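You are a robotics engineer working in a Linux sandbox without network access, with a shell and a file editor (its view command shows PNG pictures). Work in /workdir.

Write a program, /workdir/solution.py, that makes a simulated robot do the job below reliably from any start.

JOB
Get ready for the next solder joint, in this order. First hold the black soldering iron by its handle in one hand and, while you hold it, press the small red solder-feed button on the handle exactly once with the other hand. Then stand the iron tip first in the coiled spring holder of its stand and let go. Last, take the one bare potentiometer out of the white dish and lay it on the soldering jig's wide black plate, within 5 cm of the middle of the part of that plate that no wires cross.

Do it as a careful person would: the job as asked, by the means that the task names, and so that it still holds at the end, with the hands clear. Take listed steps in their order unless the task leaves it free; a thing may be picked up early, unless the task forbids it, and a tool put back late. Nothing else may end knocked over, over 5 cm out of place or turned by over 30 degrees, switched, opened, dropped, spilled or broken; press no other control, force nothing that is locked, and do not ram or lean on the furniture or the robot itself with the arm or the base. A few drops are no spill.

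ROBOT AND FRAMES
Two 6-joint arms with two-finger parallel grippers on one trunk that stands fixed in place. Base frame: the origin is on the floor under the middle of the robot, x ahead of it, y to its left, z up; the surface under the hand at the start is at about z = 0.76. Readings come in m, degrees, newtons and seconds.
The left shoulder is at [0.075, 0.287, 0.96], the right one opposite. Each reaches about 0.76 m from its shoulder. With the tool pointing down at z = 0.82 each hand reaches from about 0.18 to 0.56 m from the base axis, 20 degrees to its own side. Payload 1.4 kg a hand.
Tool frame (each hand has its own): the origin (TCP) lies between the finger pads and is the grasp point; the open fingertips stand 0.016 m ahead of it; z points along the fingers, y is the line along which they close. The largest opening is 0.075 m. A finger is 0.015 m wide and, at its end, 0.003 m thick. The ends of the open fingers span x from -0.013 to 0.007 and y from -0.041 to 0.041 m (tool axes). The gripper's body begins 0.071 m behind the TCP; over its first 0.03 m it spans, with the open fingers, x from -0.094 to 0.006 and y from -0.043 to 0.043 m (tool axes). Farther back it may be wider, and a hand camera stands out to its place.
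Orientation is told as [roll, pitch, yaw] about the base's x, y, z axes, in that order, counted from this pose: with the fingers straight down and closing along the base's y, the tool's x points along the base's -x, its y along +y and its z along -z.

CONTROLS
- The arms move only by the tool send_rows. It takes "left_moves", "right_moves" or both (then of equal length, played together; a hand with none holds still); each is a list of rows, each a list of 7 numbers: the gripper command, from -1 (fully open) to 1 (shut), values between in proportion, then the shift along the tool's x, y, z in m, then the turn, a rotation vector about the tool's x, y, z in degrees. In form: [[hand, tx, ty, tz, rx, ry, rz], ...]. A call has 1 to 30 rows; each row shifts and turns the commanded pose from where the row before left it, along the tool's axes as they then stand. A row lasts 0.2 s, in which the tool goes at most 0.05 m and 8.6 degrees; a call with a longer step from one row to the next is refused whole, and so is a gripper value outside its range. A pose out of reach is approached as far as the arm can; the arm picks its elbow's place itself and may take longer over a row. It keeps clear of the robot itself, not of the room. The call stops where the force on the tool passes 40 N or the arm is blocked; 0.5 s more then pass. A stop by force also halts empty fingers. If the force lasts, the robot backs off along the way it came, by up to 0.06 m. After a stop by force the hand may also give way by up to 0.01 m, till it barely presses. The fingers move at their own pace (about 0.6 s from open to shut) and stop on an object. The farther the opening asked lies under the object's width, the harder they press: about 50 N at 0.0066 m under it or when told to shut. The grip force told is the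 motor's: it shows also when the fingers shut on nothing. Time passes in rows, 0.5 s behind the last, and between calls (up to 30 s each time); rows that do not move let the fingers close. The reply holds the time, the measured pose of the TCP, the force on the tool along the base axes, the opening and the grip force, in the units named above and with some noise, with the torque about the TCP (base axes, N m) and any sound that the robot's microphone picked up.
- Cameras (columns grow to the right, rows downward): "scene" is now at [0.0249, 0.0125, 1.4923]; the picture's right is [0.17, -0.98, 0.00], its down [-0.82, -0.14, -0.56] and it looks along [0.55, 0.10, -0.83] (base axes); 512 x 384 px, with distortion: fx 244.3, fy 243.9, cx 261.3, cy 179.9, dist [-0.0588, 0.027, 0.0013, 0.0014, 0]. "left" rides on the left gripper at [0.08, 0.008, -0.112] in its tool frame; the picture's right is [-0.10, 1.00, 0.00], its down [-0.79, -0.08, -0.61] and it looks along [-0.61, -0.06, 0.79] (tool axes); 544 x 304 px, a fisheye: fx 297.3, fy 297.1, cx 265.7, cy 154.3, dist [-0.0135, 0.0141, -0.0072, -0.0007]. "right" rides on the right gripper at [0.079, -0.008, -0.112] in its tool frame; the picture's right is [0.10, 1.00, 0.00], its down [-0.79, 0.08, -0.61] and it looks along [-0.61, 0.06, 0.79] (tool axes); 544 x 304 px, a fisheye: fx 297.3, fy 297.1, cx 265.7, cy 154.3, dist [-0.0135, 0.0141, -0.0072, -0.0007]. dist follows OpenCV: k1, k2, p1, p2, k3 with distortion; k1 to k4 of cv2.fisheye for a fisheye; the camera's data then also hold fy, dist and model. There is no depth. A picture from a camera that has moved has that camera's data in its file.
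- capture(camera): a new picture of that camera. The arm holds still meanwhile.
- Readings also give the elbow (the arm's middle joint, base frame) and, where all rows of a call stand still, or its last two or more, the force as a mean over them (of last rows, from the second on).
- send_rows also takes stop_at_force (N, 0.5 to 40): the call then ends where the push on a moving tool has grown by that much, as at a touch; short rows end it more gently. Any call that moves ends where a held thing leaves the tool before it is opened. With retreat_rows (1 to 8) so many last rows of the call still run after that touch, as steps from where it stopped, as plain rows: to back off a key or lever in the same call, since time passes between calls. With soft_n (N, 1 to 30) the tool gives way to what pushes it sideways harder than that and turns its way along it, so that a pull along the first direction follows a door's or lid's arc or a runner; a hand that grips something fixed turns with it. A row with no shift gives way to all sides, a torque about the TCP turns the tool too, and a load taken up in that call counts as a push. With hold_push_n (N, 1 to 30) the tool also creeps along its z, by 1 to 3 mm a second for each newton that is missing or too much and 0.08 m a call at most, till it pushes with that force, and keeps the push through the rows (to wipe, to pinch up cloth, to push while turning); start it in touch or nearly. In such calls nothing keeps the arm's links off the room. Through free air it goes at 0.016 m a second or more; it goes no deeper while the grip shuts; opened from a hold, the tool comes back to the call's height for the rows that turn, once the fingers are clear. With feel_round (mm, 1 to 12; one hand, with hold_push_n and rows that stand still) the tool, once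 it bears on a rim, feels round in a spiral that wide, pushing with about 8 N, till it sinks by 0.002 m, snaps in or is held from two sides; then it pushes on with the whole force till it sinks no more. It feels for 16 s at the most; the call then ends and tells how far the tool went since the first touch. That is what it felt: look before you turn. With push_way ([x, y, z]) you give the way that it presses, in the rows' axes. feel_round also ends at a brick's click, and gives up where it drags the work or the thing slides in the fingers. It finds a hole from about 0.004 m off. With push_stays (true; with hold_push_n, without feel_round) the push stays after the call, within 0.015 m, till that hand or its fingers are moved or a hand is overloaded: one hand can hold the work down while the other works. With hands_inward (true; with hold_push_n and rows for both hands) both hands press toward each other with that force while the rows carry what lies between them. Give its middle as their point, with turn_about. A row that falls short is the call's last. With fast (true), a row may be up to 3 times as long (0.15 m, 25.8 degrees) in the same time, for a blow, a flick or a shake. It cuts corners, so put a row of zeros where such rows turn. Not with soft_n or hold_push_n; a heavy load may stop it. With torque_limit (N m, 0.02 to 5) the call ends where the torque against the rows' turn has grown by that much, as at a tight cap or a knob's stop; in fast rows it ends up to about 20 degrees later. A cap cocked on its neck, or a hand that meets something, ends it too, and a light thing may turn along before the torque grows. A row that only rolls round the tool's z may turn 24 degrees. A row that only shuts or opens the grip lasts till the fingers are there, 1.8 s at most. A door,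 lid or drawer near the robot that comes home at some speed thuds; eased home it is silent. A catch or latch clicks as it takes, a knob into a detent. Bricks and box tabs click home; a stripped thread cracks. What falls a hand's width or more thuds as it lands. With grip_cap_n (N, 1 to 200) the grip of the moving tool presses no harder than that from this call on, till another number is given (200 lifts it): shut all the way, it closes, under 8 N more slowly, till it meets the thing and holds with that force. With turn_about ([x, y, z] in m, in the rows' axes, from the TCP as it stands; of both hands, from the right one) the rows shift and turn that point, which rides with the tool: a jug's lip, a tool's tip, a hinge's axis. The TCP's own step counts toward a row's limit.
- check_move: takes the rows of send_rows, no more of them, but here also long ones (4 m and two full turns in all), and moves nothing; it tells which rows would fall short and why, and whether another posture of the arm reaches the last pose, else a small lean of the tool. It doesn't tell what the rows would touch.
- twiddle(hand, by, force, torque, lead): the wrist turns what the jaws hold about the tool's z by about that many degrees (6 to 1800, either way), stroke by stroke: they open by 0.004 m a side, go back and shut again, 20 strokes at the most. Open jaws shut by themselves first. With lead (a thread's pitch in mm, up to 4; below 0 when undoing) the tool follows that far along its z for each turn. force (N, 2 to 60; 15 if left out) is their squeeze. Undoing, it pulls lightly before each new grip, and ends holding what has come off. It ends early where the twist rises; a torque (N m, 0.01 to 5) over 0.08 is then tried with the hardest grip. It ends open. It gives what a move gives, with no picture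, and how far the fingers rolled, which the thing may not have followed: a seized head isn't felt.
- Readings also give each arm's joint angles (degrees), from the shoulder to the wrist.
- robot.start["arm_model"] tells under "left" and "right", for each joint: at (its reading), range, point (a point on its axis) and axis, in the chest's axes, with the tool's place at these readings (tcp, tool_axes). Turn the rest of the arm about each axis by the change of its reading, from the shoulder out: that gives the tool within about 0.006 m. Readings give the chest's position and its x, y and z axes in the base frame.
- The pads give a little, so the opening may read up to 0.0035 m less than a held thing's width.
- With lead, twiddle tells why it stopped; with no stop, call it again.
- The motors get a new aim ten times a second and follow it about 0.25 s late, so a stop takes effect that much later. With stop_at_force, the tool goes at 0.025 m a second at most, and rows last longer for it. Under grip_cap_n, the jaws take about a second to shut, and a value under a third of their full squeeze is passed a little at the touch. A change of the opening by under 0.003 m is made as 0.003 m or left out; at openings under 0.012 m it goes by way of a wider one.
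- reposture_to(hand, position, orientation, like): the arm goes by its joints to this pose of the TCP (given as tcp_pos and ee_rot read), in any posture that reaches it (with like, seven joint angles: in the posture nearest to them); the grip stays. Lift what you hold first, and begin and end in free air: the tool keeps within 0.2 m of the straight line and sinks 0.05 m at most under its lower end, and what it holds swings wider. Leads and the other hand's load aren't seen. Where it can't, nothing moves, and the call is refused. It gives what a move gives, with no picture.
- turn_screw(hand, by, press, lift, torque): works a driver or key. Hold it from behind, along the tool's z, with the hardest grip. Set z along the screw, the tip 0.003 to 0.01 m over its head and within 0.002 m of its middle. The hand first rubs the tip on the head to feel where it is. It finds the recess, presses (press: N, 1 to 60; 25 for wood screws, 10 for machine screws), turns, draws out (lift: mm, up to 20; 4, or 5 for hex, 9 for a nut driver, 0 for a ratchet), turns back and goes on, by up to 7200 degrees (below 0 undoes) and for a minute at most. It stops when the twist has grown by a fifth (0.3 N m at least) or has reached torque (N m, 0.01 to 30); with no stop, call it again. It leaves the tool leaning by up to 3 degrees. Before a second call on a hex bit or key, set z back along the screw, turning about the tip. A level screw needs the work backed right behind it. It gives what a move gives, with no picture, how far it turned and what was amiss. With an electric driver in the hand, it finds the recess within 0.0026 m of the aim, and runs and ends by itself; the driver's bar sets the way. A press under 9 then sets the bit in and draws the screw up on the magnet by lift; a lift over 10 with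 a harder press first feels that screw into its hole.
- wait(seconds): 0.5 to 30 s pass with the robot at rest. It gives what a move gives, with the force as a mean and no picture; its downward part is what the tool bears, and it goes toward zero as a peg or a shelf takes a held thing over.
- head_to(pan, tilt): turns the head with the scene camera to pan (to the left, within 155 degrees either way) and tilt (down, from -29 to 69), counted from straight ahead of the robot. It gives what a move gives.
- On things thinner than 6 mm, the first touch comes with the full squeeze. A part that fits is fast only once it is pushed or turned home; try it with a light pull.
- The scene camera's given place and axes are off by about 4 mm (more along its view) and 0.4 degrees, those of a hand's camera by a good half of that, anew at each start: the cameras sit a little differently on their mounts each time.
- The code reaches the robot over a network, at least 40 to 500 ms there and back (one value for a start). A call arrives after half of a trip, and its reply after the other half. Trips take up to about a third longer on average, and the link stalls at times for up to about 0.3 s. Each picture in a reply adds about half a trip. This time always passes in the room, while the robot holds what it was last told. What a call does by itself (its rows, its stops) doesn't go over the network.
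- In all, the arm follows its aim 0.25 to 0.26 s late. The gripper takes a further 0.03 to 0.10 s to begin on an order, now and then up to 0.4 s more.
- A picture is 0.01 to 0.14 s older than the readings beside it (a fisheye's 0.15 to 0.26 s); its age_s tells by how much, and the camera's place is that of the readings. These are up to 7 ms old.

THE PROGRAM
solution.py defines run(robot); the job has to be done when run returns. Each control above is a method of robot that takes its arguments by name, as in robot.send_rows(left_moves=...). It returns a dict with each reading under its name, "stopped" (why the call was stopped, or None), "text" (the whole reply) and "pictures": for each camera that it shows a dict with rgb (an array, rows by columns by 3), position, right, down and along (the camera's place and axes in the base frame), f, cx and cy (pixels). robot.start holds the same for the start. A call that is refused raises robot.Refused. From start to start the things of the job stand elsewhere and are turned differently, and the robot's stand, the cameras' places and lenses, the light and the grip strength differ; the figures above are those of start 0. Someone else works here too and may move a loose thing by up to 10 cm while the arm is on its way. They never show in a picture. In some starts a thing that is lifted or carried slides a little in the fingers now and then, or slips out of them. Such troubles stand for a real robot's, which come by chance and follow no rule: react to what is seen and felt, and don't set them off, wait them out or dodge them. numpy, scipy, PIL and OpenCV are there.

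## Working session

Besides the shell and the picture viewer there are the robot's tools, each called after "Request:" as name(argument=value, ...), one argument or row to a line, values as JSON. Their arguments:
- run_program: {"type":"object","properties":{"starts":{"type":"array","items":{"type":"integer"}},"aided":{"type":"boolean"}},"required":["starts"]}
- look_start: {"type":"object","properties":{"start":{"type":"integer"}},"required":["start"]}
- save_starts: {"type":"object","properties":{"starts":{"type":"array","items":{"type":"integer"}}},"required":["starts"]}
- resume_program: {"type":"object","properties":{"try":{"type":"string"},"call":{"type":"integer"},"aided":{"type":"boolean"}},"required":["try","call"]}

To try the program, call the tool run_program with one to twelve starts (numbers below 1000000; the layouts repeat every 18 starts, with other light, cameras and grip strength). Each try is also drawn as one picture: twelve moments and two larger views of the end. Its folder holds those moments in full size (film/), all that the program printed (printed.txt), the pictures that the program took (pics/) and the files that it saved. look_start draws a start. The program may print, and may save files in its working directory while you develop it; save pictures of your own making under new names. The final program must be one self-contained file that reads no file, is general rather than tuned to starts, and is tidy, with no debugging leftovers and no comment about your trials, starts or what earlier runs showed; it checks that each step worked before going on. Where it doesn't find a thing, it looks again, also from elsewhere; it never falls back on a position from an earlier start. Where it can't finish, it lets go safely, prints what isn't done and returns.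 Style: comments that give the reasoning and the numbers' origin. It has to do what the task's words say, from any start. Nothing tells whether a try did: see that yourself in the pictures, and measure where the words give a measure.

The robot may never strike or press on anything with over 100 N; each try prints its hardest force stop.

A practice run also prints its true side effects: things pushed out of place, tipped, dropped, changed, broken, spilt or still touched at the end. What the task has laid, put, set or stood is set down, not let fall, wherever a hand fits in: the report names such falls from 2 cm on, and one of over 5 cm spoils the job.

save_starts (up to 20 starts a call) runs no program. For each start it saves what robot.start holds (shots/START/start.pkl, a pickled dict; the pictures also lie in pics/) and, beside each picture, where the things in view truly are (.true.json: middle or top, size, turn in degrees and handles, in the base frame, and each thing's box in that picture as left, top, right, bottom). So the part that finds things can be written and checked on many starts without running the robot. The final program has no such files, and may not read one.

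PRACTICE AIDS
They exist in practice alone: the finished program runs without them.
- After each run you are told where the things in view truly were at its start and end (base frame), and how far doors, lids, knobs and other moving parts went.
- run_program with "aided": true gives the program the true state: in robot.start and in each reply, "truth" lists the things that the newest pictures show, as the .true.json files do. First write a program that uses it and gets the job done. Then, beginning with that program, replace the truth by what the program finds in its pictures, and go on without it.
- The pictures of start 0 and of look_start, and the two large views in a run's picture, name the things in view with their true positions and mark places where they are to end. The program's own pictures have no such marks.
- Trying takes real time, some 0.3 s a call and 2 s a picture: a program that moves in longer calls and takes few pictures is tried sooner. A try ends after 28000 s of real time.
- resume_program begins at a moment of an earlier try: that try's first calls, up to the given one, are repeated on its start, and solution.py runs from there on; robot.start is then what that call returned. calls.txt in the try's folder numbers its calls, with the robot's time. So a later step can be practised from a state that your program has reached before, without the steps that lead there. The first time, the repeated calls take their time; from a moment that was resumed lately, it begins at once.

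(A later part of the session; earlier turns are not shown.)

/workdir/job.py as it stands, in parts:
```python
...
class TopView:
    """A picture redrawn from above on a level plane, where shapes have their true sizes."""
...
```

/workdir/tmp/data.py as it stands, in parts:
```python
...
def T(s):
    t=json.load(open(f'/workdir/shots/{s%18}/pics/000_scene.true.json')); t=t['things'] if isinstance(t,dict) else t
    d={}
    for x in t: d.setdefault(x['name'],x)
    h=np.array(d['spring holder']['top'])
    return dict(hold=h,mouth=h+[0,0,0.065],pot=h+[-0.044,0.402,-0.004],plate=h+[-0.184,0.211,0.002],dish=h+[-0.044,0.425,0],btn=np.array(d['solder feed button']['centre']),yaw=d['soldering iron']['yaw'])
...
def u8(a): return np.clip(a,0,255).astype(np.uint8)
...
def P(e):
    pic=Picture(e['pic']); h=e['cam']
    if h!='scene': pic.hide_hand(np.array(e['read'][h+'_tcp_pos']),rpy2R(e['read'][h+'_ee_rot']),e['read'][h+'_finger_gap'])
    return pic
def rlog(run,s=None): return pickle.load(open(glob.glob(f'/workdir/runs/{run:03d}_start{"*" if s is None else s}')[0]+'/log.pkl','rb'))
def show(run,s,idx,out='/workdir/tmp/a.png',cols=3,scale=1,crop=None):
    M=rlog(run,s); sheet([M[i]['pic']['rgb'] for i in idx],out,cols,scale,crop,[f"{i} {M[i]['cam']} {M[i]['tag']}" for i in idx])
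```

```bash
cd /workdir && cat runs/038_start66/dev.txt | cut -c1-220 | grep -v step; grep step runs/038_start75/dev.txt | cut -c1-150
```

```text
[c4 p1 t5.3] head iron [ 0.2681 -0.202   0.784 ] 86.55
[c8 p3 t12.3] look iron [ 0.2693 -0.1963  0.784 ] 88.01
[c12 p5 t16.9] hover iron [ 0.2705 -0.1949  0.784 ] 88.76
[c26 p5 t34.7] creep [18.1 15.9 12.5 10.7  8.9  6.7  4.4  2.3 -0.2 -2.4 -3.9 -4.  -4. ]
[c29 p7 t36.7] before grip 0.04568 0.004471
[c30 p7 t38.7]   * stopped in row 1 (right hand): the force on the tool passed its limit at 40 N (the readings are from after the stop); the commanded pose is now the measured one []
[c30 p7 t38.7] gap 0.0248
[c40 p9 t51.3] in hand [0.0462 0.0035 0.001 ] button [ 0.361  -0.1916  0.9197]
[c45 p11 t62.5] left sees [ 0.3543 -0.204   0.9417] [ 0.4432 -0.8309 -0.3364]
[c53 p15 t71.2] hover [-0.284  -0.6063 27.3629] share 0.3841
[c57 p15 t78.0] braced [-0.067  -1.3733  0.0641] [ 72.6  39.4  96.4 -29.6 128.4 -75.6] [ -1.9   3.5 119.   55.7  79.3  98.1]
[c63 p15 t89.4]   *  ['heard: click']
[c67 p15 t95.9] clicks 1
[c71 p16 t106.5] post [ 0.4855 -0.0413  0.9273] [ 33.6301  40.6558  66.9889  38.5544  65.2582 -32.0109]
[c79 p21 t118.5] upright [ 10.8918   4.565  121.1676 -24.052   59.028   -6.0733] [ 10.8923  19.1001 132.7384 -50.1568  59.0292  -6.0742]
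[c87 p24 t132.4] measure [8.8 4.5 0. ] [-8.7 -2.7  0. ] 0.05665 match [0.84 0.85] [0.0558 0.0698]
[c93 p27 t139.2] measure [ 8.2 -3.4  0. ] [-5.6  0.5  0. ] 0.02747 match [0.85 0.88] [0.0288 0.0425]
[c98 p30 t143.9] measure [0.7 1.9 0. ] [-2.3 -0.9  0. ] 0.02575 match [0.81 0.87] [0.0251 0.0344]
[c103 p33 t151.2] measure [3.8 6.6 0. ] [-2.3 -1.3  0. ] -0.02392 match [0.75 0.91] [-0.0267 -0.0119]
[c112 p33 t164.3] creep [16.5 15.2 12.2 11.3  8.7  7.3  7.2  7. ]
[c112 p33 t164.3] short 0.0139 [-2.0, -1.5, 4.1]
[c117 p34 t174.5] stands -0.001815 -4.197 -0.05721 0.7926493
[c119 p35 t181.1] head pot [0.4701 0.2822 0.773 ]
[c123 p37 t190.1] plate share 0.0189 1.0
[c123 p37 t190.1] specks [([0.4763, 0.2762, 0.773], 0.7)]
[c127 p39 t194.9] specks [([0.4738, 0.2784, 0.773], 0.65)]
[c127 p39 t194.9] stage 0.045 45.4 [-5.6946  1.9615 -0.    ]
[c131 p41 t199.6] specks [([0.4753, 0.2794, 0.773], 0.66)]
[c131 p41 t199.6] stage 0.028 29.6 [-1.1954  1.9183 -0.    ]
[c135 p43 t204.4] specks [([0.4743, 0.2807, 0.773], 0.69)]
[c135 p43 t204.4] stage 0.014 16.1 [-1.3641  1.9346 -0.    ]
[c143 p43 t214.9] creep [13.3 11.5 10.3  7.8  6.4  4.5  4.1  3.8]
[c144 p43 t217.4]   *  ['heard: thud, thud']
[c144 p43 t217.4] gap 0.0147
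[c145 p43 t219.0] gap 0.014
[c149 p44 t227.4] over plate [0.337 0.092 0.779] [0.339  0.094  0.8224] 0.014
[c152 p46 t229.5] plate share 0.9632 0.66729677
[c165 p46 t245.3] creep [22.1 21.3 19.3 16.6 15.1 12.2 10.   8.5  6.1  3.6  0.9 -0.1 -0.3]
[c170 p47 t254.4] laid [0.3403 0.0959 0.779 ] [(array([0.3389, 0.0974, 0.787 ]), np.float32(0.6675291)), (array([0.3611, 0.0635, 0.787 ]), np.float32(0.2880085))]
[c170 p47 t254.4] END
[c58 p16 t64.5] step 15.5 15.8 0 [-0.1  0.1  0.2  4.7 -0.1 -0.2] [ 0.  -0.1  0.   0.   0.   0. ]
[c59 p16 t65.8] step 17 16 0 [-0.1  0.1  0.1  4.8 -0.1 -0.2] [ 0.  -0.1  0.   0.   0.   0. ]
[c60 p16 t67.1] step 18.5 16 0 [-0.1  0.1  0.1  4.9 -0.1 -0.3] [ 0.  -0.1  0.   0.   0.   0. ]
[c61 p16 t68.3] step 20 16 0 [-0.1  0.1  0.1  4.8 -0.1 -0.3] [ 0.  -0.1  0.   0.   0.   0. ]
[c62 p16 t69.6] step 21.5 17.2 1 [-0.1  0.1  0.1  5.3 -0.3 -0.2] [ 0.  -0.1  0.   0.1  0.   0. ]
[c63 p16 t70.9] step 23 16.9 1 [-0.1  0.1 -0.3  6.  -0.2 -0.6] [ 0.  -0.1  0.   0.   0.   0. ]
[c64 p16 t72.1] step 24.5 17.2 1 [ 0.   0.1 -0.3  6.1 -0.2 -0.6] [ 0.  -0.1  0.   0.   0.   0. ]
[c65 p16 t73.4] step 26 17.4 1 [ 0.   0.1 -0.3  6.3 -0.2 -0.6] [ 0.  -0.1  0.   0.   0.   0. ]
```

View /workdir/runs/038_start66/film.png

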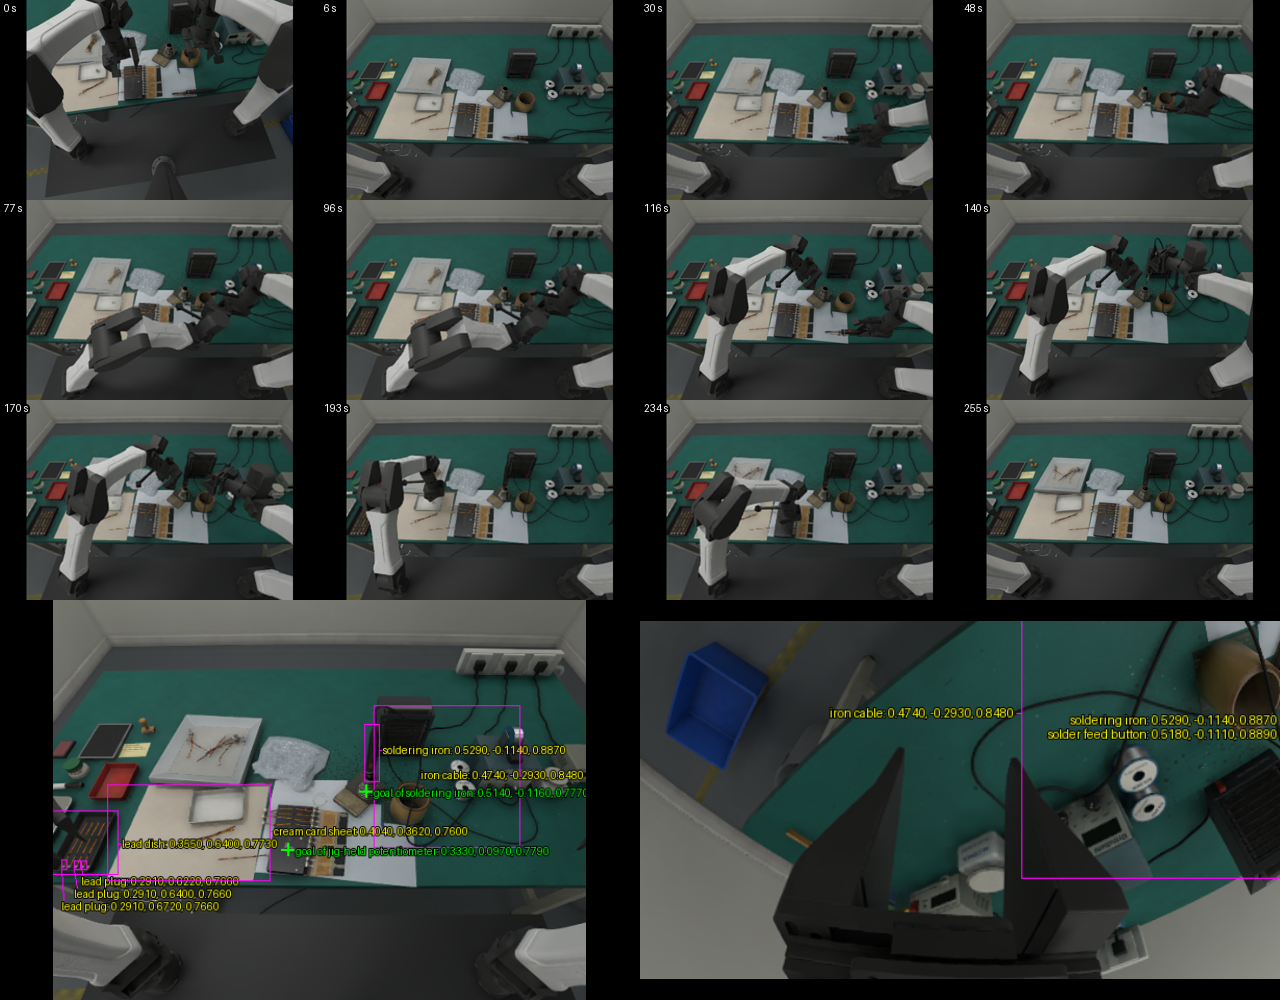

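```bash
cd /workdir && ./v 38 'step' | sed 's/\[c[^]]*\] step//; s/\[ */[/g' | awk '/^==/{printf "\n%s\n",$2; next} {gsub(/[][]/,""); printf "%s:%s%s J2 %s J3 %s J4 %s | ",$1,$2,($3>0?"*":""),$5,$6,$7}'; echo; for s in 66 70; do tail -22 runs/038_start$s/calls.txt | cut -c1-160 | head -0; done; ./v 38 'gap|creep|thud' | grep -A12 'start70' | cut -c1-160; ./v 36 'thud' | cut -c1-150
```

```text
/workdir/runs/038_start66
17.2:18.8 J2 0. J3 0.5 J4 5.3 | 18.7:18.8 J2 0. J3 0.5 J4 5.4 | 20.2:18.9 J2 0. J3 0.5 J4 5.4 | 21.7:18.9 J2 0. J3 0.6 J4 5.4 | 23.2:20.1* J2 -0.1 J3 0.5 J4 5.9 | 24.7:20.6* J2 -0.1 J3 0.5 J4 6.1 | 26.2:20.6* J2 -0.1 J3 0.4 J4 6.5 | 27.7:20.9* J2 -0.1 J3 0.3 J4 6.8 | 
/workdir/runs/038_start67
18.9:21.8 J2 0.2 J3 0.4 J4 5.5 | 20.4:21.8 J2 0.2 J3 0.5 J4 5.5 | 21.9:22.4 J2 0.2 J3 0.4 J4 6. | 23.4:22.4 J2 0.2 J3 0.4 J4 6. | 24.9:22.5* J2 0.2 J3 0.3 J4 6.3 | 26.4:23.6* J2 0.2 J3 -0.1 J4 7.3 | 27.9:23.6* J2 0.2 J3 -0.1 J4 7.2 | 29.4:23.8* J2 0.2 J3 -0.2 J4 7.5 | 
/workdir/runs/038_start68
16.6:17.7 J2 0.3 J3 0.1 J4 4.3 | 18.1:18.3 J2 0.3 J3 0. J4 4.7 | 19.6:18.3 J2 0.3 J3 0. J4 4.7 | 21.1:18.3 J2 0.3 J3 0. J4 4.7 | 22.6:19.4* J2 0.3 J3 -0.3 J4 5.4 | 24.1:19.8* J2 0.3 J3 -0.3 J4 5.7 | 25.6:19.8* J2 0.3 J3 -0.4 J4 5.8 | 27.1:19.8* J2 0.3 J3 -0.5 J4 6.1 | 
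/workdir/runs/038_start69
16.9:18.9 J2 0.1 J3 0.4 J4 5.2 | 18.4:18.9 J2 0.1 J3 0.3 J4 5.2 | 19.9:19.3 J2 0.1 J3 0.3 J4 5.5 | 21.4:19.3 J2 0. J3 0.2 J4 5.8 | 22.9:19.6 J2 0.1 J3 0.1 J4 5.9 | 24.4:20.4* J2 0.1 J3 -0.5 J4 7.4 | 25.9:20.2* J2 0.1 J3 -0.4 J4 7.3 | 27.4:20.3* J2 0.1 J3 -0.4 J4 7.3 | 28.9:20.7* J2 0.1 J3 -0.4 J4 7.5 | 
/workdir/runs/038_start70
15.7:15.8 J2 0.2 J3 0. J4 4.3 | 17.2:16.2 J2 0.2 J3 -0.1 J4 4.5 | 18.7:16.3 J2 0.2 J3 -0.1 J4 4.6 | 20.2:16.2 J2 0.2 J3 -0.1 J4 4.5 | 21.7:16.4 J2 0.2 J3 -0.7 J4 5.9 | 23.2:17.1* J2 0.2 J3 -0.6 J4 6. | 24.7:17.4* J2 0.2 J3 -0.6 J4 6. | 26.2:17.4* J2 0.2 J3 -0.6 J4 6. | 27.7:17.5* J2 0.2 J3 -0.8 J4 6.6 | 
/workdir/runs/038_start71
19.1:18.7 J2 0.2 J3 0.2 J4 5.2 | 20.6:19.3 J2 0.1 J3 0.2 J4 5.5 | 22.1:19.4* J2 0.1 J3 0.1 J4 6. | 23.6:19.8* J2 0.2 J3 -0.1 J4 6.3 | 25.1:20.3* J2 0.2 J3 -0.2 J4 6.8 | 26.6:20.2* J2 0.2 J3 -0.2 J4 6.8 | 
/workdir/runs/038_start72
18.7:20.3 J2 0.2 J3 0.4 J4 5.2 | 20.2:20.1 J2 0.2 J3 0.2 J4 5.6 | 21.7:20.6 J2 0.2 J3 0.2 J4 5.7 | 23.2:21 J2 0.2 J3 0.1 J4 6.1 | 24.7:21.5 J2 0.2 J3 0.1 J4 6.3 | 26.2:21.7* J2 0.2 J3 0. J4 6.6 | 27.7:22* J2 0.2 J3 -0.3 J4 7.2 | 29.2:21.9* J2 0.2 J3 -0.4 J4 7.5 | 30.7:22.6* J2 0.2 J3 -0.6 J4 8.1 | 
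/workdir/runs/038_start73
16.1:17.2 J2 0.2 J3 0. J4 5.1 | 17.6:18.9 J2 0.2 J3 0. J4 5.6 | 19.1:19.3 J2 0.3 J3 0. J4 5.6 | 20.6:19.3 J2 0.3 J3 0. J4 5.7 | 22.1:20.5* J2 0.3 J3 -0.2 J4 6.5 | 23.6:20.7* J2 0.2 J3 -0.4 J4 7.1 | 25.1:20.7* J2 0.2 J3 -0.4 J4 7.1 | 26.6:21* J2 0.3 J3 -0.4 J4 7.2 | 
/workdir/runs/038_start74
18.4:18 J2 0.3 J3 0.4 J4 4.7 | 19.9:19.2* J2 0.3 J3 0.2 J4 5.4 | 21.4:19.3* J2 0.3 J3 0.2 J4 5.4 | 22.9:19.5* J2 0.3 J3 0.2 J4 5.5 | 24.4:19.7* J2 0.3 J3 0.2 J4 5.6 | 
/workdir/runs/038_start75
15.5:15.8 J2 0.1 J3 0.2 J4 4.7 | 17:16 J2 0.1 J3 0.1 J4 4.8 | 18.5:16 J2 0.1 J3 0.1 J4 4.9 | 20:16 J2 0.1 J3 0.1 J4 4.8 | 21.5:17.2* J2 0.1 J3 0.1 J4 5.3 | 23:16.9* J2 0.1 J3 -0.3 J4 6. | 24.5:17.2* J2 0.1 J3 -0.3 J4 6.1 | 26:17.4* J2 0.1 J3 -0.3 J4 6.3 | 
/workdir/runs/038_start76
17.6:14* J2 0.1 J3 0.4 J4 3.4 | 19.1:14.2* J2 0.1 J3 0.3 J4 3.6 | 20.6:14.6* J2 0. J3 0.1 J4 4.2 | 
/workdir/runs/038_start77
16.5:17.2 J2 0.2 J3 0.1 J4 4.3 | 18:17.1 J2 0.2 J3 0.1 J4 4.4 | 19.5:17.3 J2 0.2 J3 0.1 J4 4.4 | 21:17.4 J2 0.2 J3 0.1 J4 4.4 | 22.5:18.6* J2 0.2 J3 -0.1 J4 5.1 | 24:18.5* J2 0.2 J3 -0.1 J4 5.1 | 25.5:18.6* J2 0.2 J3 -0.3 J4 5.7 | 27:18.5* J2 0.2 J3 -0.3 J4 5.6 | 
== /workdir/runs/038_start70
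[c24 p5 t25.3] creep [19.2 17.  15.2 13.1  9.9  7.7  5.9  4.1  4.   3.6]
[c28 p7 t27.9] gap 0.0247
[c124 p38 t135.3] creep [18.2 16.6 13.7 10.7  9.2  7.6  7.3  7.3]
[c157 p48 t176.4] creep [13.2 12.9 13.4 12.3  9.3  7.5  6.   2.8  2.6  2.3]
[c158 p48 t178.6] gap 0.0143
[c159 p48 t180.0] gap 0.014
[c181 p51 t201.4] creep [23.6 22.6 21.6 18.2 16.  14.3 11.9  9.6  6.7  5.9  3.8  1.2 -0.6 -1.1 -1.1]
[c182 p51 t202.5]   *  ['heard: thud']
== /workdir/runs/038_start71
[c26 p6 t24.0] creep [17.8 14.8 13.6 10.8  8.   6.4  3.2  1.4 -0.6 -1.1 -1.5]
[c30 p8 t26.4] gap 0.0248
[c127 p39 t124.1] creep [17.6 15.8 13.4 10.1  8.8  6.2  3.8  1.6  1.3 -0.6 -4.  -7.5 -8.1 -8.2]
== /workdir/runs/036_start54
== /workdir/runs/036_start55
== /workdir/runs/036_start56
== /workdir/runs/036_start57
== /workdir/runs/036_start58
== /workdir/runs/036_start59
== /workdir/runs/036_start60
== /workdir/runs/036_start61
== /workdir/runs/036_start62
== /workdir/runs/036_start63
== /workdir/runs/036_start64
== /workdir/runs/036_start65
```

```bash
cd /workdir && cat > tmp/q.py <<'E'
import sys; sys.path.insert(0,'/workdir/tmp')
from data import *
rows=[]
for run,ss in ((38,range(66,78)),(36,range(54,66))):
  for s in ss:
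    M=rlog(run,s); sc=[e for e in M if e['cam']=='scene']
    h=T(s)['hold']; c=h+[0.135,0.455,0]
    k=[i for i,e in enumerate(sc) if e['tag']=='head'][-1]
    ims=[]
    for e in (sc[k],sc[-1]):
        v=TopView(P(e),c,0.09,0.77,0.001); im=u8(v.rgb*200/np.percentile(v.rgb,90))[::-1,::-1].copy()
        cv2.putText(im,f"{s} {e['read']['clock']:.0f}",(2,12),0,0.45,(255,0,0),1); ims.append(im)
    rows.append(np.hstack(ims))
cv2.imwrite('/workdir/tmp/a.png',np.vstack([np.hstack(rows[i:i+4]) for i in range(0,24,4)])[...,::-1])
E
python tmp/q.py; ./v 38 'creep|gap|over plate|END' | awk '/^==/{printf "\n%s ",$2;next}{gsub(/[]t]/,"",$3); printf "%s@%s ",$4,$3}'
```

```text
/workdir/runs/038_start66 creep@34.7 gap@38.7 creep@164.3 creep@214.9 gap@217.4 gap@219.0 over@227.4 creep@245.3 END@254.4 
/workdir/runs/038_start67 creep@23.3 gap@25.6 creep@184.6 creep@226.2 gap@228.5 gap@229.3 over@235.8 creep@246.1 END@253.8 
/workdir/runs/038_start68 creep@24.5 gap@27.3 creep@53.2 gap@55.5 creep@155.4 creep@194.2 gap@196.3 gap@197.6 over@204.3 creep@217.1 END@224.9 
/workdir/runs/038_start69 creep@32.8 gap@36.8 creep@190.8 creep@246.5 gap@249.1 gap@250.6 over@258.6 creep@276.5 END@285.3 
/workdir/runs/038_start70 creep@25.3 gap@27.9 creep@135.3 creep@176.4 gap@178.6 gap@180.0 over@186.5 creep@201.4 END@209.4 
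/workdir/runs/038_start71 creep@24.0 gap@26.4 creep@124.1 creep@161.5 gap@163.8 gap@165.1 over@171.9 creep@183.5 END@191.6 
/workdir/runs/038_start72 creep@29.1 gap@32.4 creep@153.2 creep@197.3 gap@199.6 gap@200.5 over@208.0 creep@225.3 END@233.7 
/workdir/runs/038_start73 creep@27.5 gap@30.1 creep@134.2 creep@174.9 gap@176.7 gap@178.0 over@185.1 creep@196.8 END@205.2 
/workdir/runs/038_start74 creep@28.1 gap@31.0 creep@60.8 gap@64.0 creep@167.9 creep@211.8 gap@214.0 gap@215.4 over@222.5 creep@234.4 END@242.9 
/workdir/runs/038_start75 creep@24.4 gap@27.1 creep@129.3 creep@176.0 gap@178.2 gap@179.1 over@186.1 creep@201.9 END@210.4 
/workdir/runs/038_start76 creep@24.6 gap@27.0 creep@53.1 gap@56.5 creep@166.1 creep@208.9 gap@210.8 gap@211.6 over@218.6 creep@230.6 END@238.5 
/workdir/runs/038_start77 creep@27.5 gap@30.5 creep@133.8 creep@181.9 gap@184.1 gap@185.0 over@192.3 creep@206.4 END@214.9 Traceback (most recent call last):
  File "/workdir/tmp/q.py", line 8, in <module>
    k=[i for i,e in enumerate(sc) if e['tag']=='head'][-1]
      ~~~~~~~~~~~~~~~~~~~~~~~~~~~~~~~~~~~~~~~~~~~~~~~~^^^^
IndexError: list index out of range
```

View /workdir/tmp/a.png

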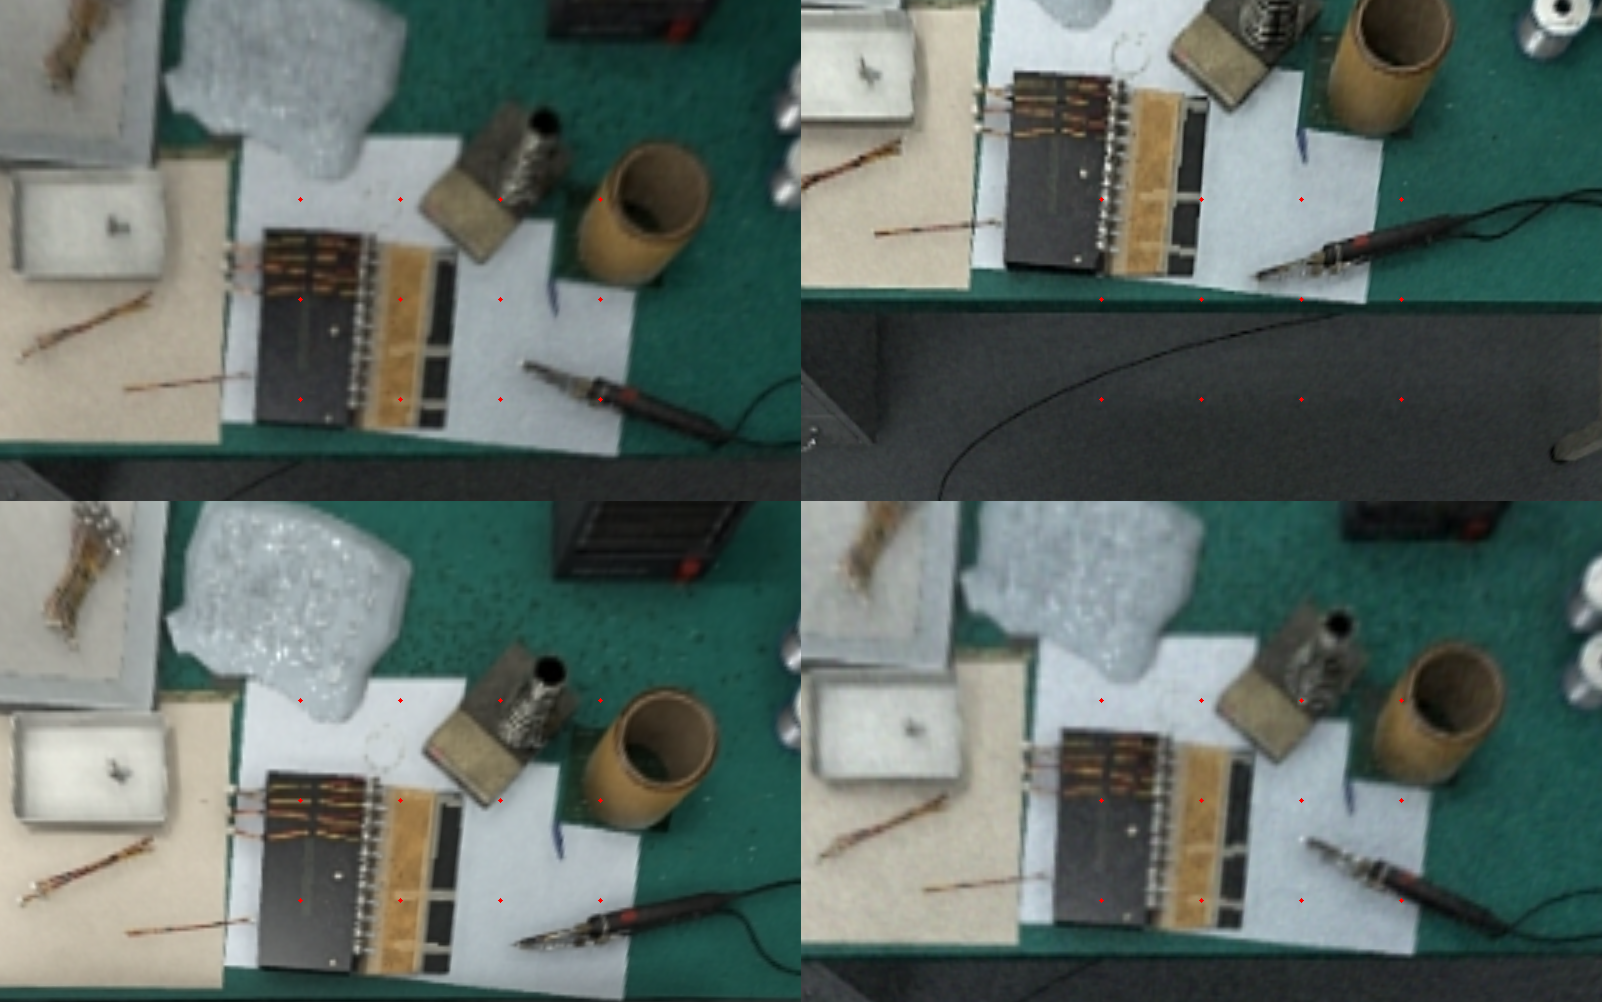

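```bash
cd /workdir && cat > tmp/q.py <<'E'
import sys; sys.path.insert(0,'/workdir/tmp')
from data import *
rows=[]
for run,ss in ((38,range(66,78)),(36,range(54,66))):
  for s in ss:
    M=rlog(run,s); sc=[e for e in M if e['cam']=='scene']
    h=T(s)['hold']; c=h+[0.135,0.455,0]
    ims=[]
    for e in (sc[0],sc[-3],sc[-1]):
        v=TopView(P(e),c,0.08,0.77,0.001); im=u8(v.rgb*200/np.percentile(v.rgb,90))[::-1,::-1].copy()
        cv2.putText(im,f"{s} {e['read']['clock']:.0f}",(2,12),0,0.45,(255,0,0),1); ims.append(im)
    rows.append(np.hstack(ims))
cv2.imwrite('/workdir/tmp/a.png',np.vstack([np.hstack(rows[i:i+3]) for i in range(0,24,3)])[...,::-1])
E
python tmp/q.py
```

```text
(no output)
```

View /workdir/tmp/a.png

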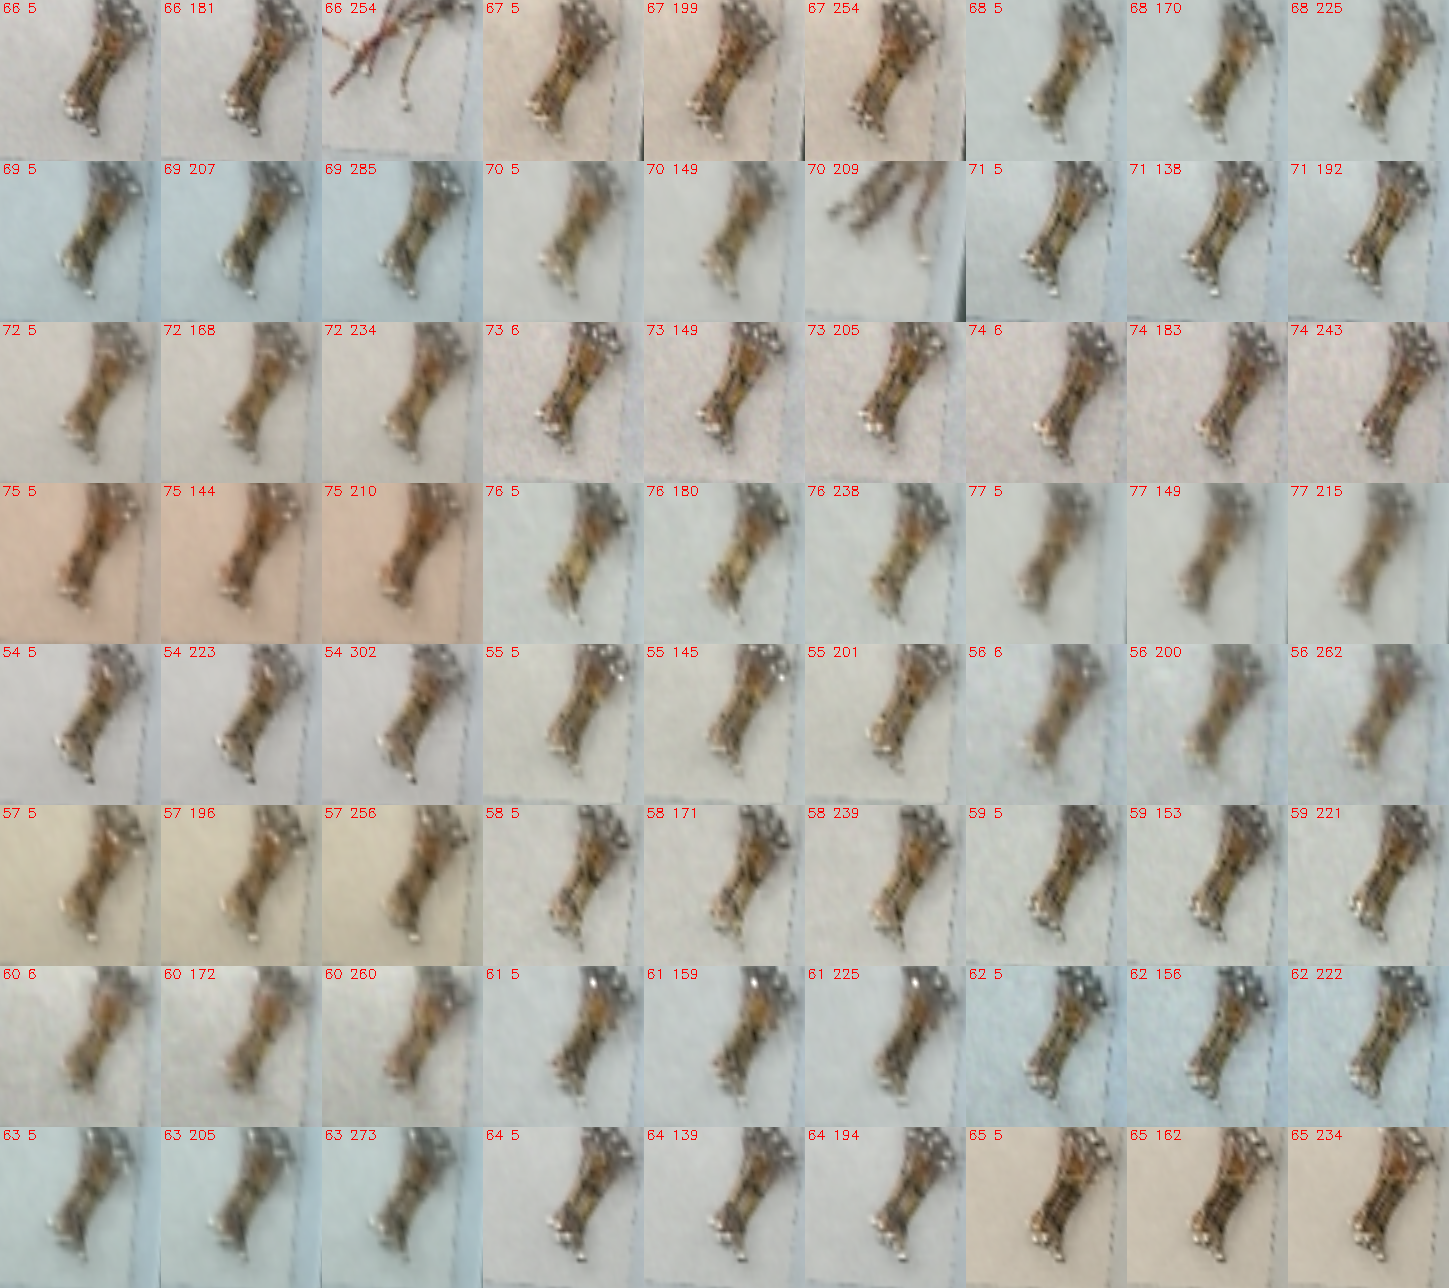

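```bash
cd /workdir; ls; wc -l src/*.py; cat build.sh; cat tmp/devtail.py; cat tmp/ed.py
```

```text
__pycache__
build.sh
job.py
lib.py
mot.py
pics
runs
shots
solution.py
src
start0
tmp
tools.py
v
  146 src/a_geom.py
  327 src/b_vision.py
  281 src/c_motion.py
  627 src/d_job.py
 1381 total
#!/bin/sh
cd /workdir; cat src/[a-z]_*.py > job.py; cat job.py tmp/devtail.py > solution.py


# ---- development logging
import pickle, traceback
np.set_printoptions(precision=4,suppress=True,linewidth=200)
class Spy:
    def __init__(s,robot): s._r=robot; s.start=robot.start; s.Refused=robot.Refused; s.last=robot.start; s.log=[]; s.truth=None; s.n=0; s.out=open('dev.txt','w'); s.npic=0
    def __getattr__(s,name):
        def call(**kw):
            r=getattr(s._r,name)(**kw); s.n+=1
            if name=='capture':
                c=kw['camera']; s.truth=r.get('truth')
                s.log.append(dict(cam=c,pic=r['pictures'][c],read={k:v for k,v in s.last.items() if k not in('pictures','arm_model','truth','text')},truth=s.truth,call=s.n,tag=''))
            else:
                s.last=r
                x=[l for l in r['text'].split('\n') if 'heard' in l]
                if x or r['stopped']: s.say('  *',r['stopped'] or '',x)
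            return r
        return call
    def say(s,*a):
        _print(f'[c{s.n} p{len(s.log)-1} t{s.last["clock"]}]',*[f'{v:.4g}' if isinstance(v,float) else v for v in a],file=s.out,flush=True)
        if s.log and not s.log[-1]['tag']: s.log[-1]['tag']=str(a[0])
_print=print; _run=run
def run(robot):
    global log, print
    spy=Spy(robot); log=spy.say
    def print(*a): _print(*a); spy.say(*a)
    def debug(rig,tag,*a):
        if tag in('opened','backed') and spy.truth:
            T={t['name']:t for t in reversed(rig.reading.get('truth',[]))}
            spy.say(tag,{n:T[n].get('centre',T[n].get('top')) for n in ('soldering iron','spring holder','tip sponge','iron stand') if n in T})
        if tag=='short' and spy.truth: spy.capture(camera='scene'); tag='measure'
        T={t['name']:t for t in reversed(spy.truth or [])}
        if 'soldering iron' in T and 'solder feed button' in T and 'spring holder' in T and tag=='measure':
            i,u=T['soldering iron'],T['solder feed button']; n=-unit(u['axis']); B=np.array(u['centre'])-0.011*n; t=B-np.array(i['handles'][0]); t=unit(t-n*(t@n))
            M=np.array(T['spring holder']['top'])+[0.002,0.001,0.065]; tip=B+0.114*t
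            spy.say('   true ',((B+t*(M[2]-B[2])/t[2])-M)*1000,np.degrees(flat(t/t[2])),tip[2]-M[2])
    Rig.debug=debug
    try: _run(spy); spy.say('END')
    except Exception: spy.say(traceback.format_exc()); _print('CRASH')
    finally: pickle.dump(spy.log,open('log.pkl','wb'))
def sub(path,old,new):
    s=open(path).read(); assert s.count(old)==1,(path,s.count(old),old[:60]); open(path,'w').write(s.replace(old,new))
def between(path,a,b,new):
    s=open(path).read(); i=s.index(a); j=s.index(b,i) if b else len(s); open(path,'w').write(s[:i]+new+s[j:])
A,B,C,D=['/workdir/src/'+n for n in ('a_geom.py','b_vision.py','c_motion.py','d_job.py')]
```

```bash
cd /workdir; cat src/c_motion.py
```

```text
# ------------------------------------------------------------------------------ motion

class Arm:
    """One arm: its latest readings and its kinematics. A pose is (TCP, tool axes)."""

    JOINTS = [0, 1, 3, 4, 5, 6]    # the third of the seven readings is a dummy

    def __init__(self, rig, side):
        self.rig, self.side = rig, side
        self.grip = -1.0
        model = rig.reading["arm_model"][side]
        chest = np.array(rig.reading["chest position"])
        self.zero, self.limits, points, directions = (
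            np.array(model[key], float)[self.JOINTS] for key in ("at", "range", "point", "axis"))
        self.points, self.directions = points + chest, unit(directions)
        self.rest = (np.array(model["tcp"]) + chest,
                     Rotation.from_matrix(np.array(model["tool_axes"]).T).as_matrix())

    def _read(self, name):
        return np.array(self.rig.reading[f"{self.side}_{name}"], float)

    @property
    def tcp(self):
        return self._read("tcp_pos")

    @property
    def axes(self):
        turn = Rotation.from_euler("xyz", self._read("ee_rot"), degrees=True)
        return turn.as_matrix() @ np.diag([-1.0, 1.0, -1.0])

    @property
    def gap(self):
        return float(self._read("finger_gap"))

    @property
    def joints(self):
        return self._read("joint angles")[self.JOINTS]

    def set_opening(self, gap):
        """The opening that the following rows ask for; 0 shuts the fingers."""
        self.grip = 1 - 2 * gap / FULL_OPENING

    def _chain(self, joints):
        turn, shift, points, directions = np.eye(3), np.zeros(3), [], []
        for point, direction, angle in zip(self.points, self.directions, joints - self.zero):
            points.append(turn @ point + shift)
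            directions.append(turn @ direction)
            own = turned(direction, angle)
            turn, shift = turn @ own, shift + turn @ (point - own @ point)
        return turn @ self.rest[0] + shift, turn @ self.rest[1], np.array(points), np.array(directions)

    def pose_at(self, joints):
        return self._chain(joints)[:2]

    def lifts(self):
        """How far a degree of each joint lifts the TCP."""
        tcp, _, points, directions = self._chain(self.joints)
        return np.radians(np.cross(directions, tcp - points)[:, 2])

    def bent(self, pose, turns):
        """What becomes of a pose near the present one when the joints turn by so many degrees."""
        (here, now), (there, then) = self.pose_at(self.joints), self.pose_at(self.joints + turns)
        return pose[0] + pose[1] @ now.T @ (there - here), pose[1] @ now.T @ then

    def tipped(self, pose, drop):
        """The pose after the wrist's pitch joint alone has lowered the TCP by `drop`."""
        return self.bent(pose, [0, 0, 0, -drop / self.lifts()[3], 0, 0])

    def solve(self, pose):
        """Elbow-up joint angles for a pose (damped least squares), or None."""
        joints = np.array([10.0, 30.0, 90.0, 30.0, 90.0, 0.0])
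        for _ in range(40):
            tcp, axes, points, directions = self._chain(joints)
            # A radian of turn weighs as 0.2 m, the hand's length.
            error = np.r_[pose[0] - tcp, 0.2 * cv2.Rodrigues(pose[1] @ axes.T)[0].ravel()]
            if np.linalg.norm(error) < 3e-4:
                return joints
            slope = np.r_[np.cross(directions, tcp - points).T, 0.2 * directions.T]
            step = np.linalg.solve(slope.T @ slope + 1e-4 * np.eye(6), slope.T @ error)
            step *= min(1.0, 0.4 / abs(step).max())
            joints = np.clip(joints + np.degrees(step), *(self.limits + [2, -2]).T)
        return None

    def strain(self, *poses):
        """0 for poses that are held at ease, more near a joint's end, infinite out of reach.

        With the elbow bent by under 60 degrees the arm hunts about its aim by up to 0.01 m.
        """
        worst = 0.0
        for pose in poses:
            joints = self.solve(pose)
            if joints is None:
                return np.inf
            spare = abs(joints[:, None] - self.limits).min()
            worst = max(worst, max(65 - joints[2], 0) / 10 + max(12 - spare, 0) / 5)
        return worst


def easiest(options, strain):
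    """The option with the least sum of its own cost and its strain; options are (cost, option)."""
    best, least = None, np.inf
    for cost, option in sorted(options, key=lambda pair: pair[0]):
        if cost >= least:
            break
        total = cost + strain(option)
        if total < least:
            best, least = option, total
    if best is None:
        raise Trouble("that place is out of reach")
    return best


class Rig:
    """The robot: moves, pictures and what it hears."""

    # Swung out to the sides and high, the arms leave the head a free view of the bench.
    PARKED = np.array([-45.0, 0.0, 100.0, 75.0, 90.0, 0.0])

    def __init__(self, robot):
        self.robot, self.reading = robot, robot.start
        self.left, self.right = Arm(self, "left"), Arm(self, "right")
        self.head = np.array(robot.start["pictures"]["scene"]["position"])
        self.clicks = 0

    def _note(self, reply):
        self.reading = reply
        self.clicks += sum(line.count("click") for line in reply["text"].splitlines()
                           if "heard" in line)
        return reply["stopped"]

    def wait(self, seconds=0.5):
        self._note(self.robot.wait(seconds=seconds))

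    def head_to(self, pan, tilt):
        if abs(np.array(self.reading["head pan, tilt"]) - [pan, tilt]).max() > 1:
            self._note(self.robot.head_to(pan=pan, tilt=tilt))

    def follow(self, paths, **options):
        """Play a list of poses for each arm, a row a pose. Returns why it stopped, or None.

        Rows are steps from the commanded pose. Counting them from the measured pose makes up
        for the arm's standing off its command.
        """
        moves = {}
        for arm, path in paths.items():
            path = [(arm.tcp, arm.axes), *path]
            moves[f"{arm.side}_moves"] = [
                [float(v) for v in (arm.grip, *a[1].T @ (b[0] - a[0]), *turn_between(a[1], b[1]))]
                for a, b in zip(path, path[1:])]
        for first in range(0, len(path) - 1, 30):
            part = {name: rows[first:first + 30] for name, rows in moves.items()}
            stopped = self._note(self.robot.send_rows(**part, **options))
            if stopped:
                return stopped
        return None

    def tip(self, arm, drop, rows):
        """Lower the hand by its wrist's pitch joint alone, or raise it if `drop` is below 0."""
        pose = arm.tcp, arm.axes
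        return self.follow({arm: [arm.tipped(pose, drop * (k + 1) / rows) for k in range(rows)]})

    def _travel(self, ways, step, **options):
        """Follow each arm's way, a function from 0..1 to poses, in rows of at most `step`."""
        rows = 1
        for way in ways.values():
            marks = [way(s) for s in np.linspace(0, 1, 21)]
            for a, b in zip(marks, marks[1:]):
                # 7 degrees a row stay under the limit of 8.6.
                need = max(np.linalg.norm(b[0] - a[0]) / step,
                           np.linalg.norm(turn_between(a[1], b[1])) / 7)
                rows = max(rows, int(np.ceil(20 * need)))
        return self.follow({arm: [way((k + 1) / rows) for k in range(rows)]
                            for arm, way in ways.items()}, **options)

    def glide(self, arm, tcp, axes=None, step=0.025, **options):
        """Go straight to a pose. Returns why it stopped, or None."""
        here, now = arm.tcp, arm.axes
        turn = turn_between(now, now if axes is None else axes)
        return self._travel({arm: lambda s: (
            here + s * (tcp - here), now @ Rotation.from_rotvec(s * turn, degrees=True).as_matrix())},
            step, **options)

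    def move(self, arm, tcp, axes=None, step=0.025):
        """Glide through what should be free air."""
        stopped = self.glide(arm, tcp, axes, step)
        if stopped:
            raise Trouble(f"the {arm.side} hand was stopped: {stopped}")

    def place(self, arm, tcp, axes=None):
        """Move, and once more if friction has left the hand over 2 mm off.

        The soft wrist overshoots quick steps by 0.005 and more, so these are slow.
        """
        axes = arm.axes if axes is None else axes
        self.move(arm, tcp, axes, 0.008)
        if np.linalg.norm(arm.tcp - tcp) > 0.002:
            self.move(arm, tcp, axes, 0.004)

    def brace(self, arm, pose, way):
        """Come to a pose with both shoulder and elbow lifting the hand (way 1) or lowering it (-1).

        A joint's friction holds some newtons against the way that it last came, and none the
        other way. The run-up of 1.2 degrees is three times the jerks in which these joints move.
        """
        self.place(arm, *arm.bent(pose, -way * np.sign(arm.lifts()) * [0, 1.2, 1.2, 0, 0, 0]))
        self.move(arm, *pose, 0.004)
        self.place(arm, *pose)

    def swing(self, goals):
        """Take arms far, joint by joint, never dipping below the lower end of the way."""
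        def way_of(arm, goal):
            start, end = arm.joints, goal if isinstance(goal, np.ndarray) else arm.solve(goal)
            if end is None:
                raise Trouble(f"the {arm.side} hand can't reach that place")
            lowest = min(arm.tcp[2], arm.pose_at(end)[0][2])

            def way(s):
                tcp, axes = arm.pose_at(start + s * (end - start))
                return np.maximum(tcp, [-9, -9, lowest]), axes
            return way
        stopped = self._travel({arm: way_of(arm, goal) for arm, goal in goals.items()}, 0.035)
        if stopped:
            raise Trouble(f"the arms were stopped: {stopped}")

    def rise(self, arm, z):
        """Straight up to this height. Friction eats up to 0.02 of a move that turns back."""
        for _ in range(2):
            if arm.tcp[2] < z - 0.005:
                self.move(arm, flat(arm.tcp) + UP * z)

    def park(self, *arms):
        away = [arm for arm in arms if abs(arm.joints - self.PARKED).max() > 10]
        for arm in away:
            self.rise(arm, 0.89)    # the fingertips then clear the coil and the tape roll
        if away:
            self.swing({arm: self.PARKED for arm in away})

    def touch_down(self, arm, expected):
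        """Lower the hand till it rests lightly on something, with the TCP near this height.

        Joint friction drowns a light touch in the force reading, but not in the height: two
        steps of 0.0022 lower a free hand by 0.002 and more, a resting one by under 0.001.
        The arm is so soft that these steps press with about 2 N.
        """
        highest = expected + 0.012    # the hand truly hangs up to 0.01 under its reading
        if arm.tcp[2] > highest + 0.008:
            self.move(arm, flat(arm.tcp) + UP * (highest + 0.005), step=0.003)
        heights = [arm.tcp[2]]
        while heights[-1] > expected - 0.009:
            self.move(arm, arm.tcp - 0.0022 * UP)
            heights.append(arm.tcp[2])
            # Until the hand is under way, the steps may only be taking up the joints' friction.
            steps = 2 if heights[-1] < min(highest, heights[0] - 0.003) else 8
            if len(heights) > steps and heights[-1 - steps] - heights[-1] < 0.0014:
                break
        log("creep", np.round((np.array(heights) - expected) * 1000, 1))
        if heights[-1] > highest:
            raise Trouble(f"the {arm.side} hand met something on its way down")

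    def fingers(self, arm, gap, **options):
        """Open or shut on the spot; a single still row lasts till the fingers are there."""
        arm.set_opening(gap)
        self.follow({arm: [(arm.tcp, arm.axes)]}, **options)

    def look(self, arm=None):
        """A picture of the head or of a hand."""
        if arm is None:
            return Picture(self.robot.capture(camera="scene")["pictures"]["scene"])
        # A hand's picture is older than its pose and is far off it while the arm still creeps.
        # So it is only trusted when the one before shows the same.
        before = None
        for _ in range(8):
            picture = Picture(self.robot.capture(camera=arm.side)["pictures"][arm.side])
            picture.hide_hand(arm.tcp, arm.axes, arm.gap)
            if before is not None and np.median(np.hypot(*flow(before, picture).T)) < 2.0:
                break
            before = picture
            self.wait()
        return picture
```

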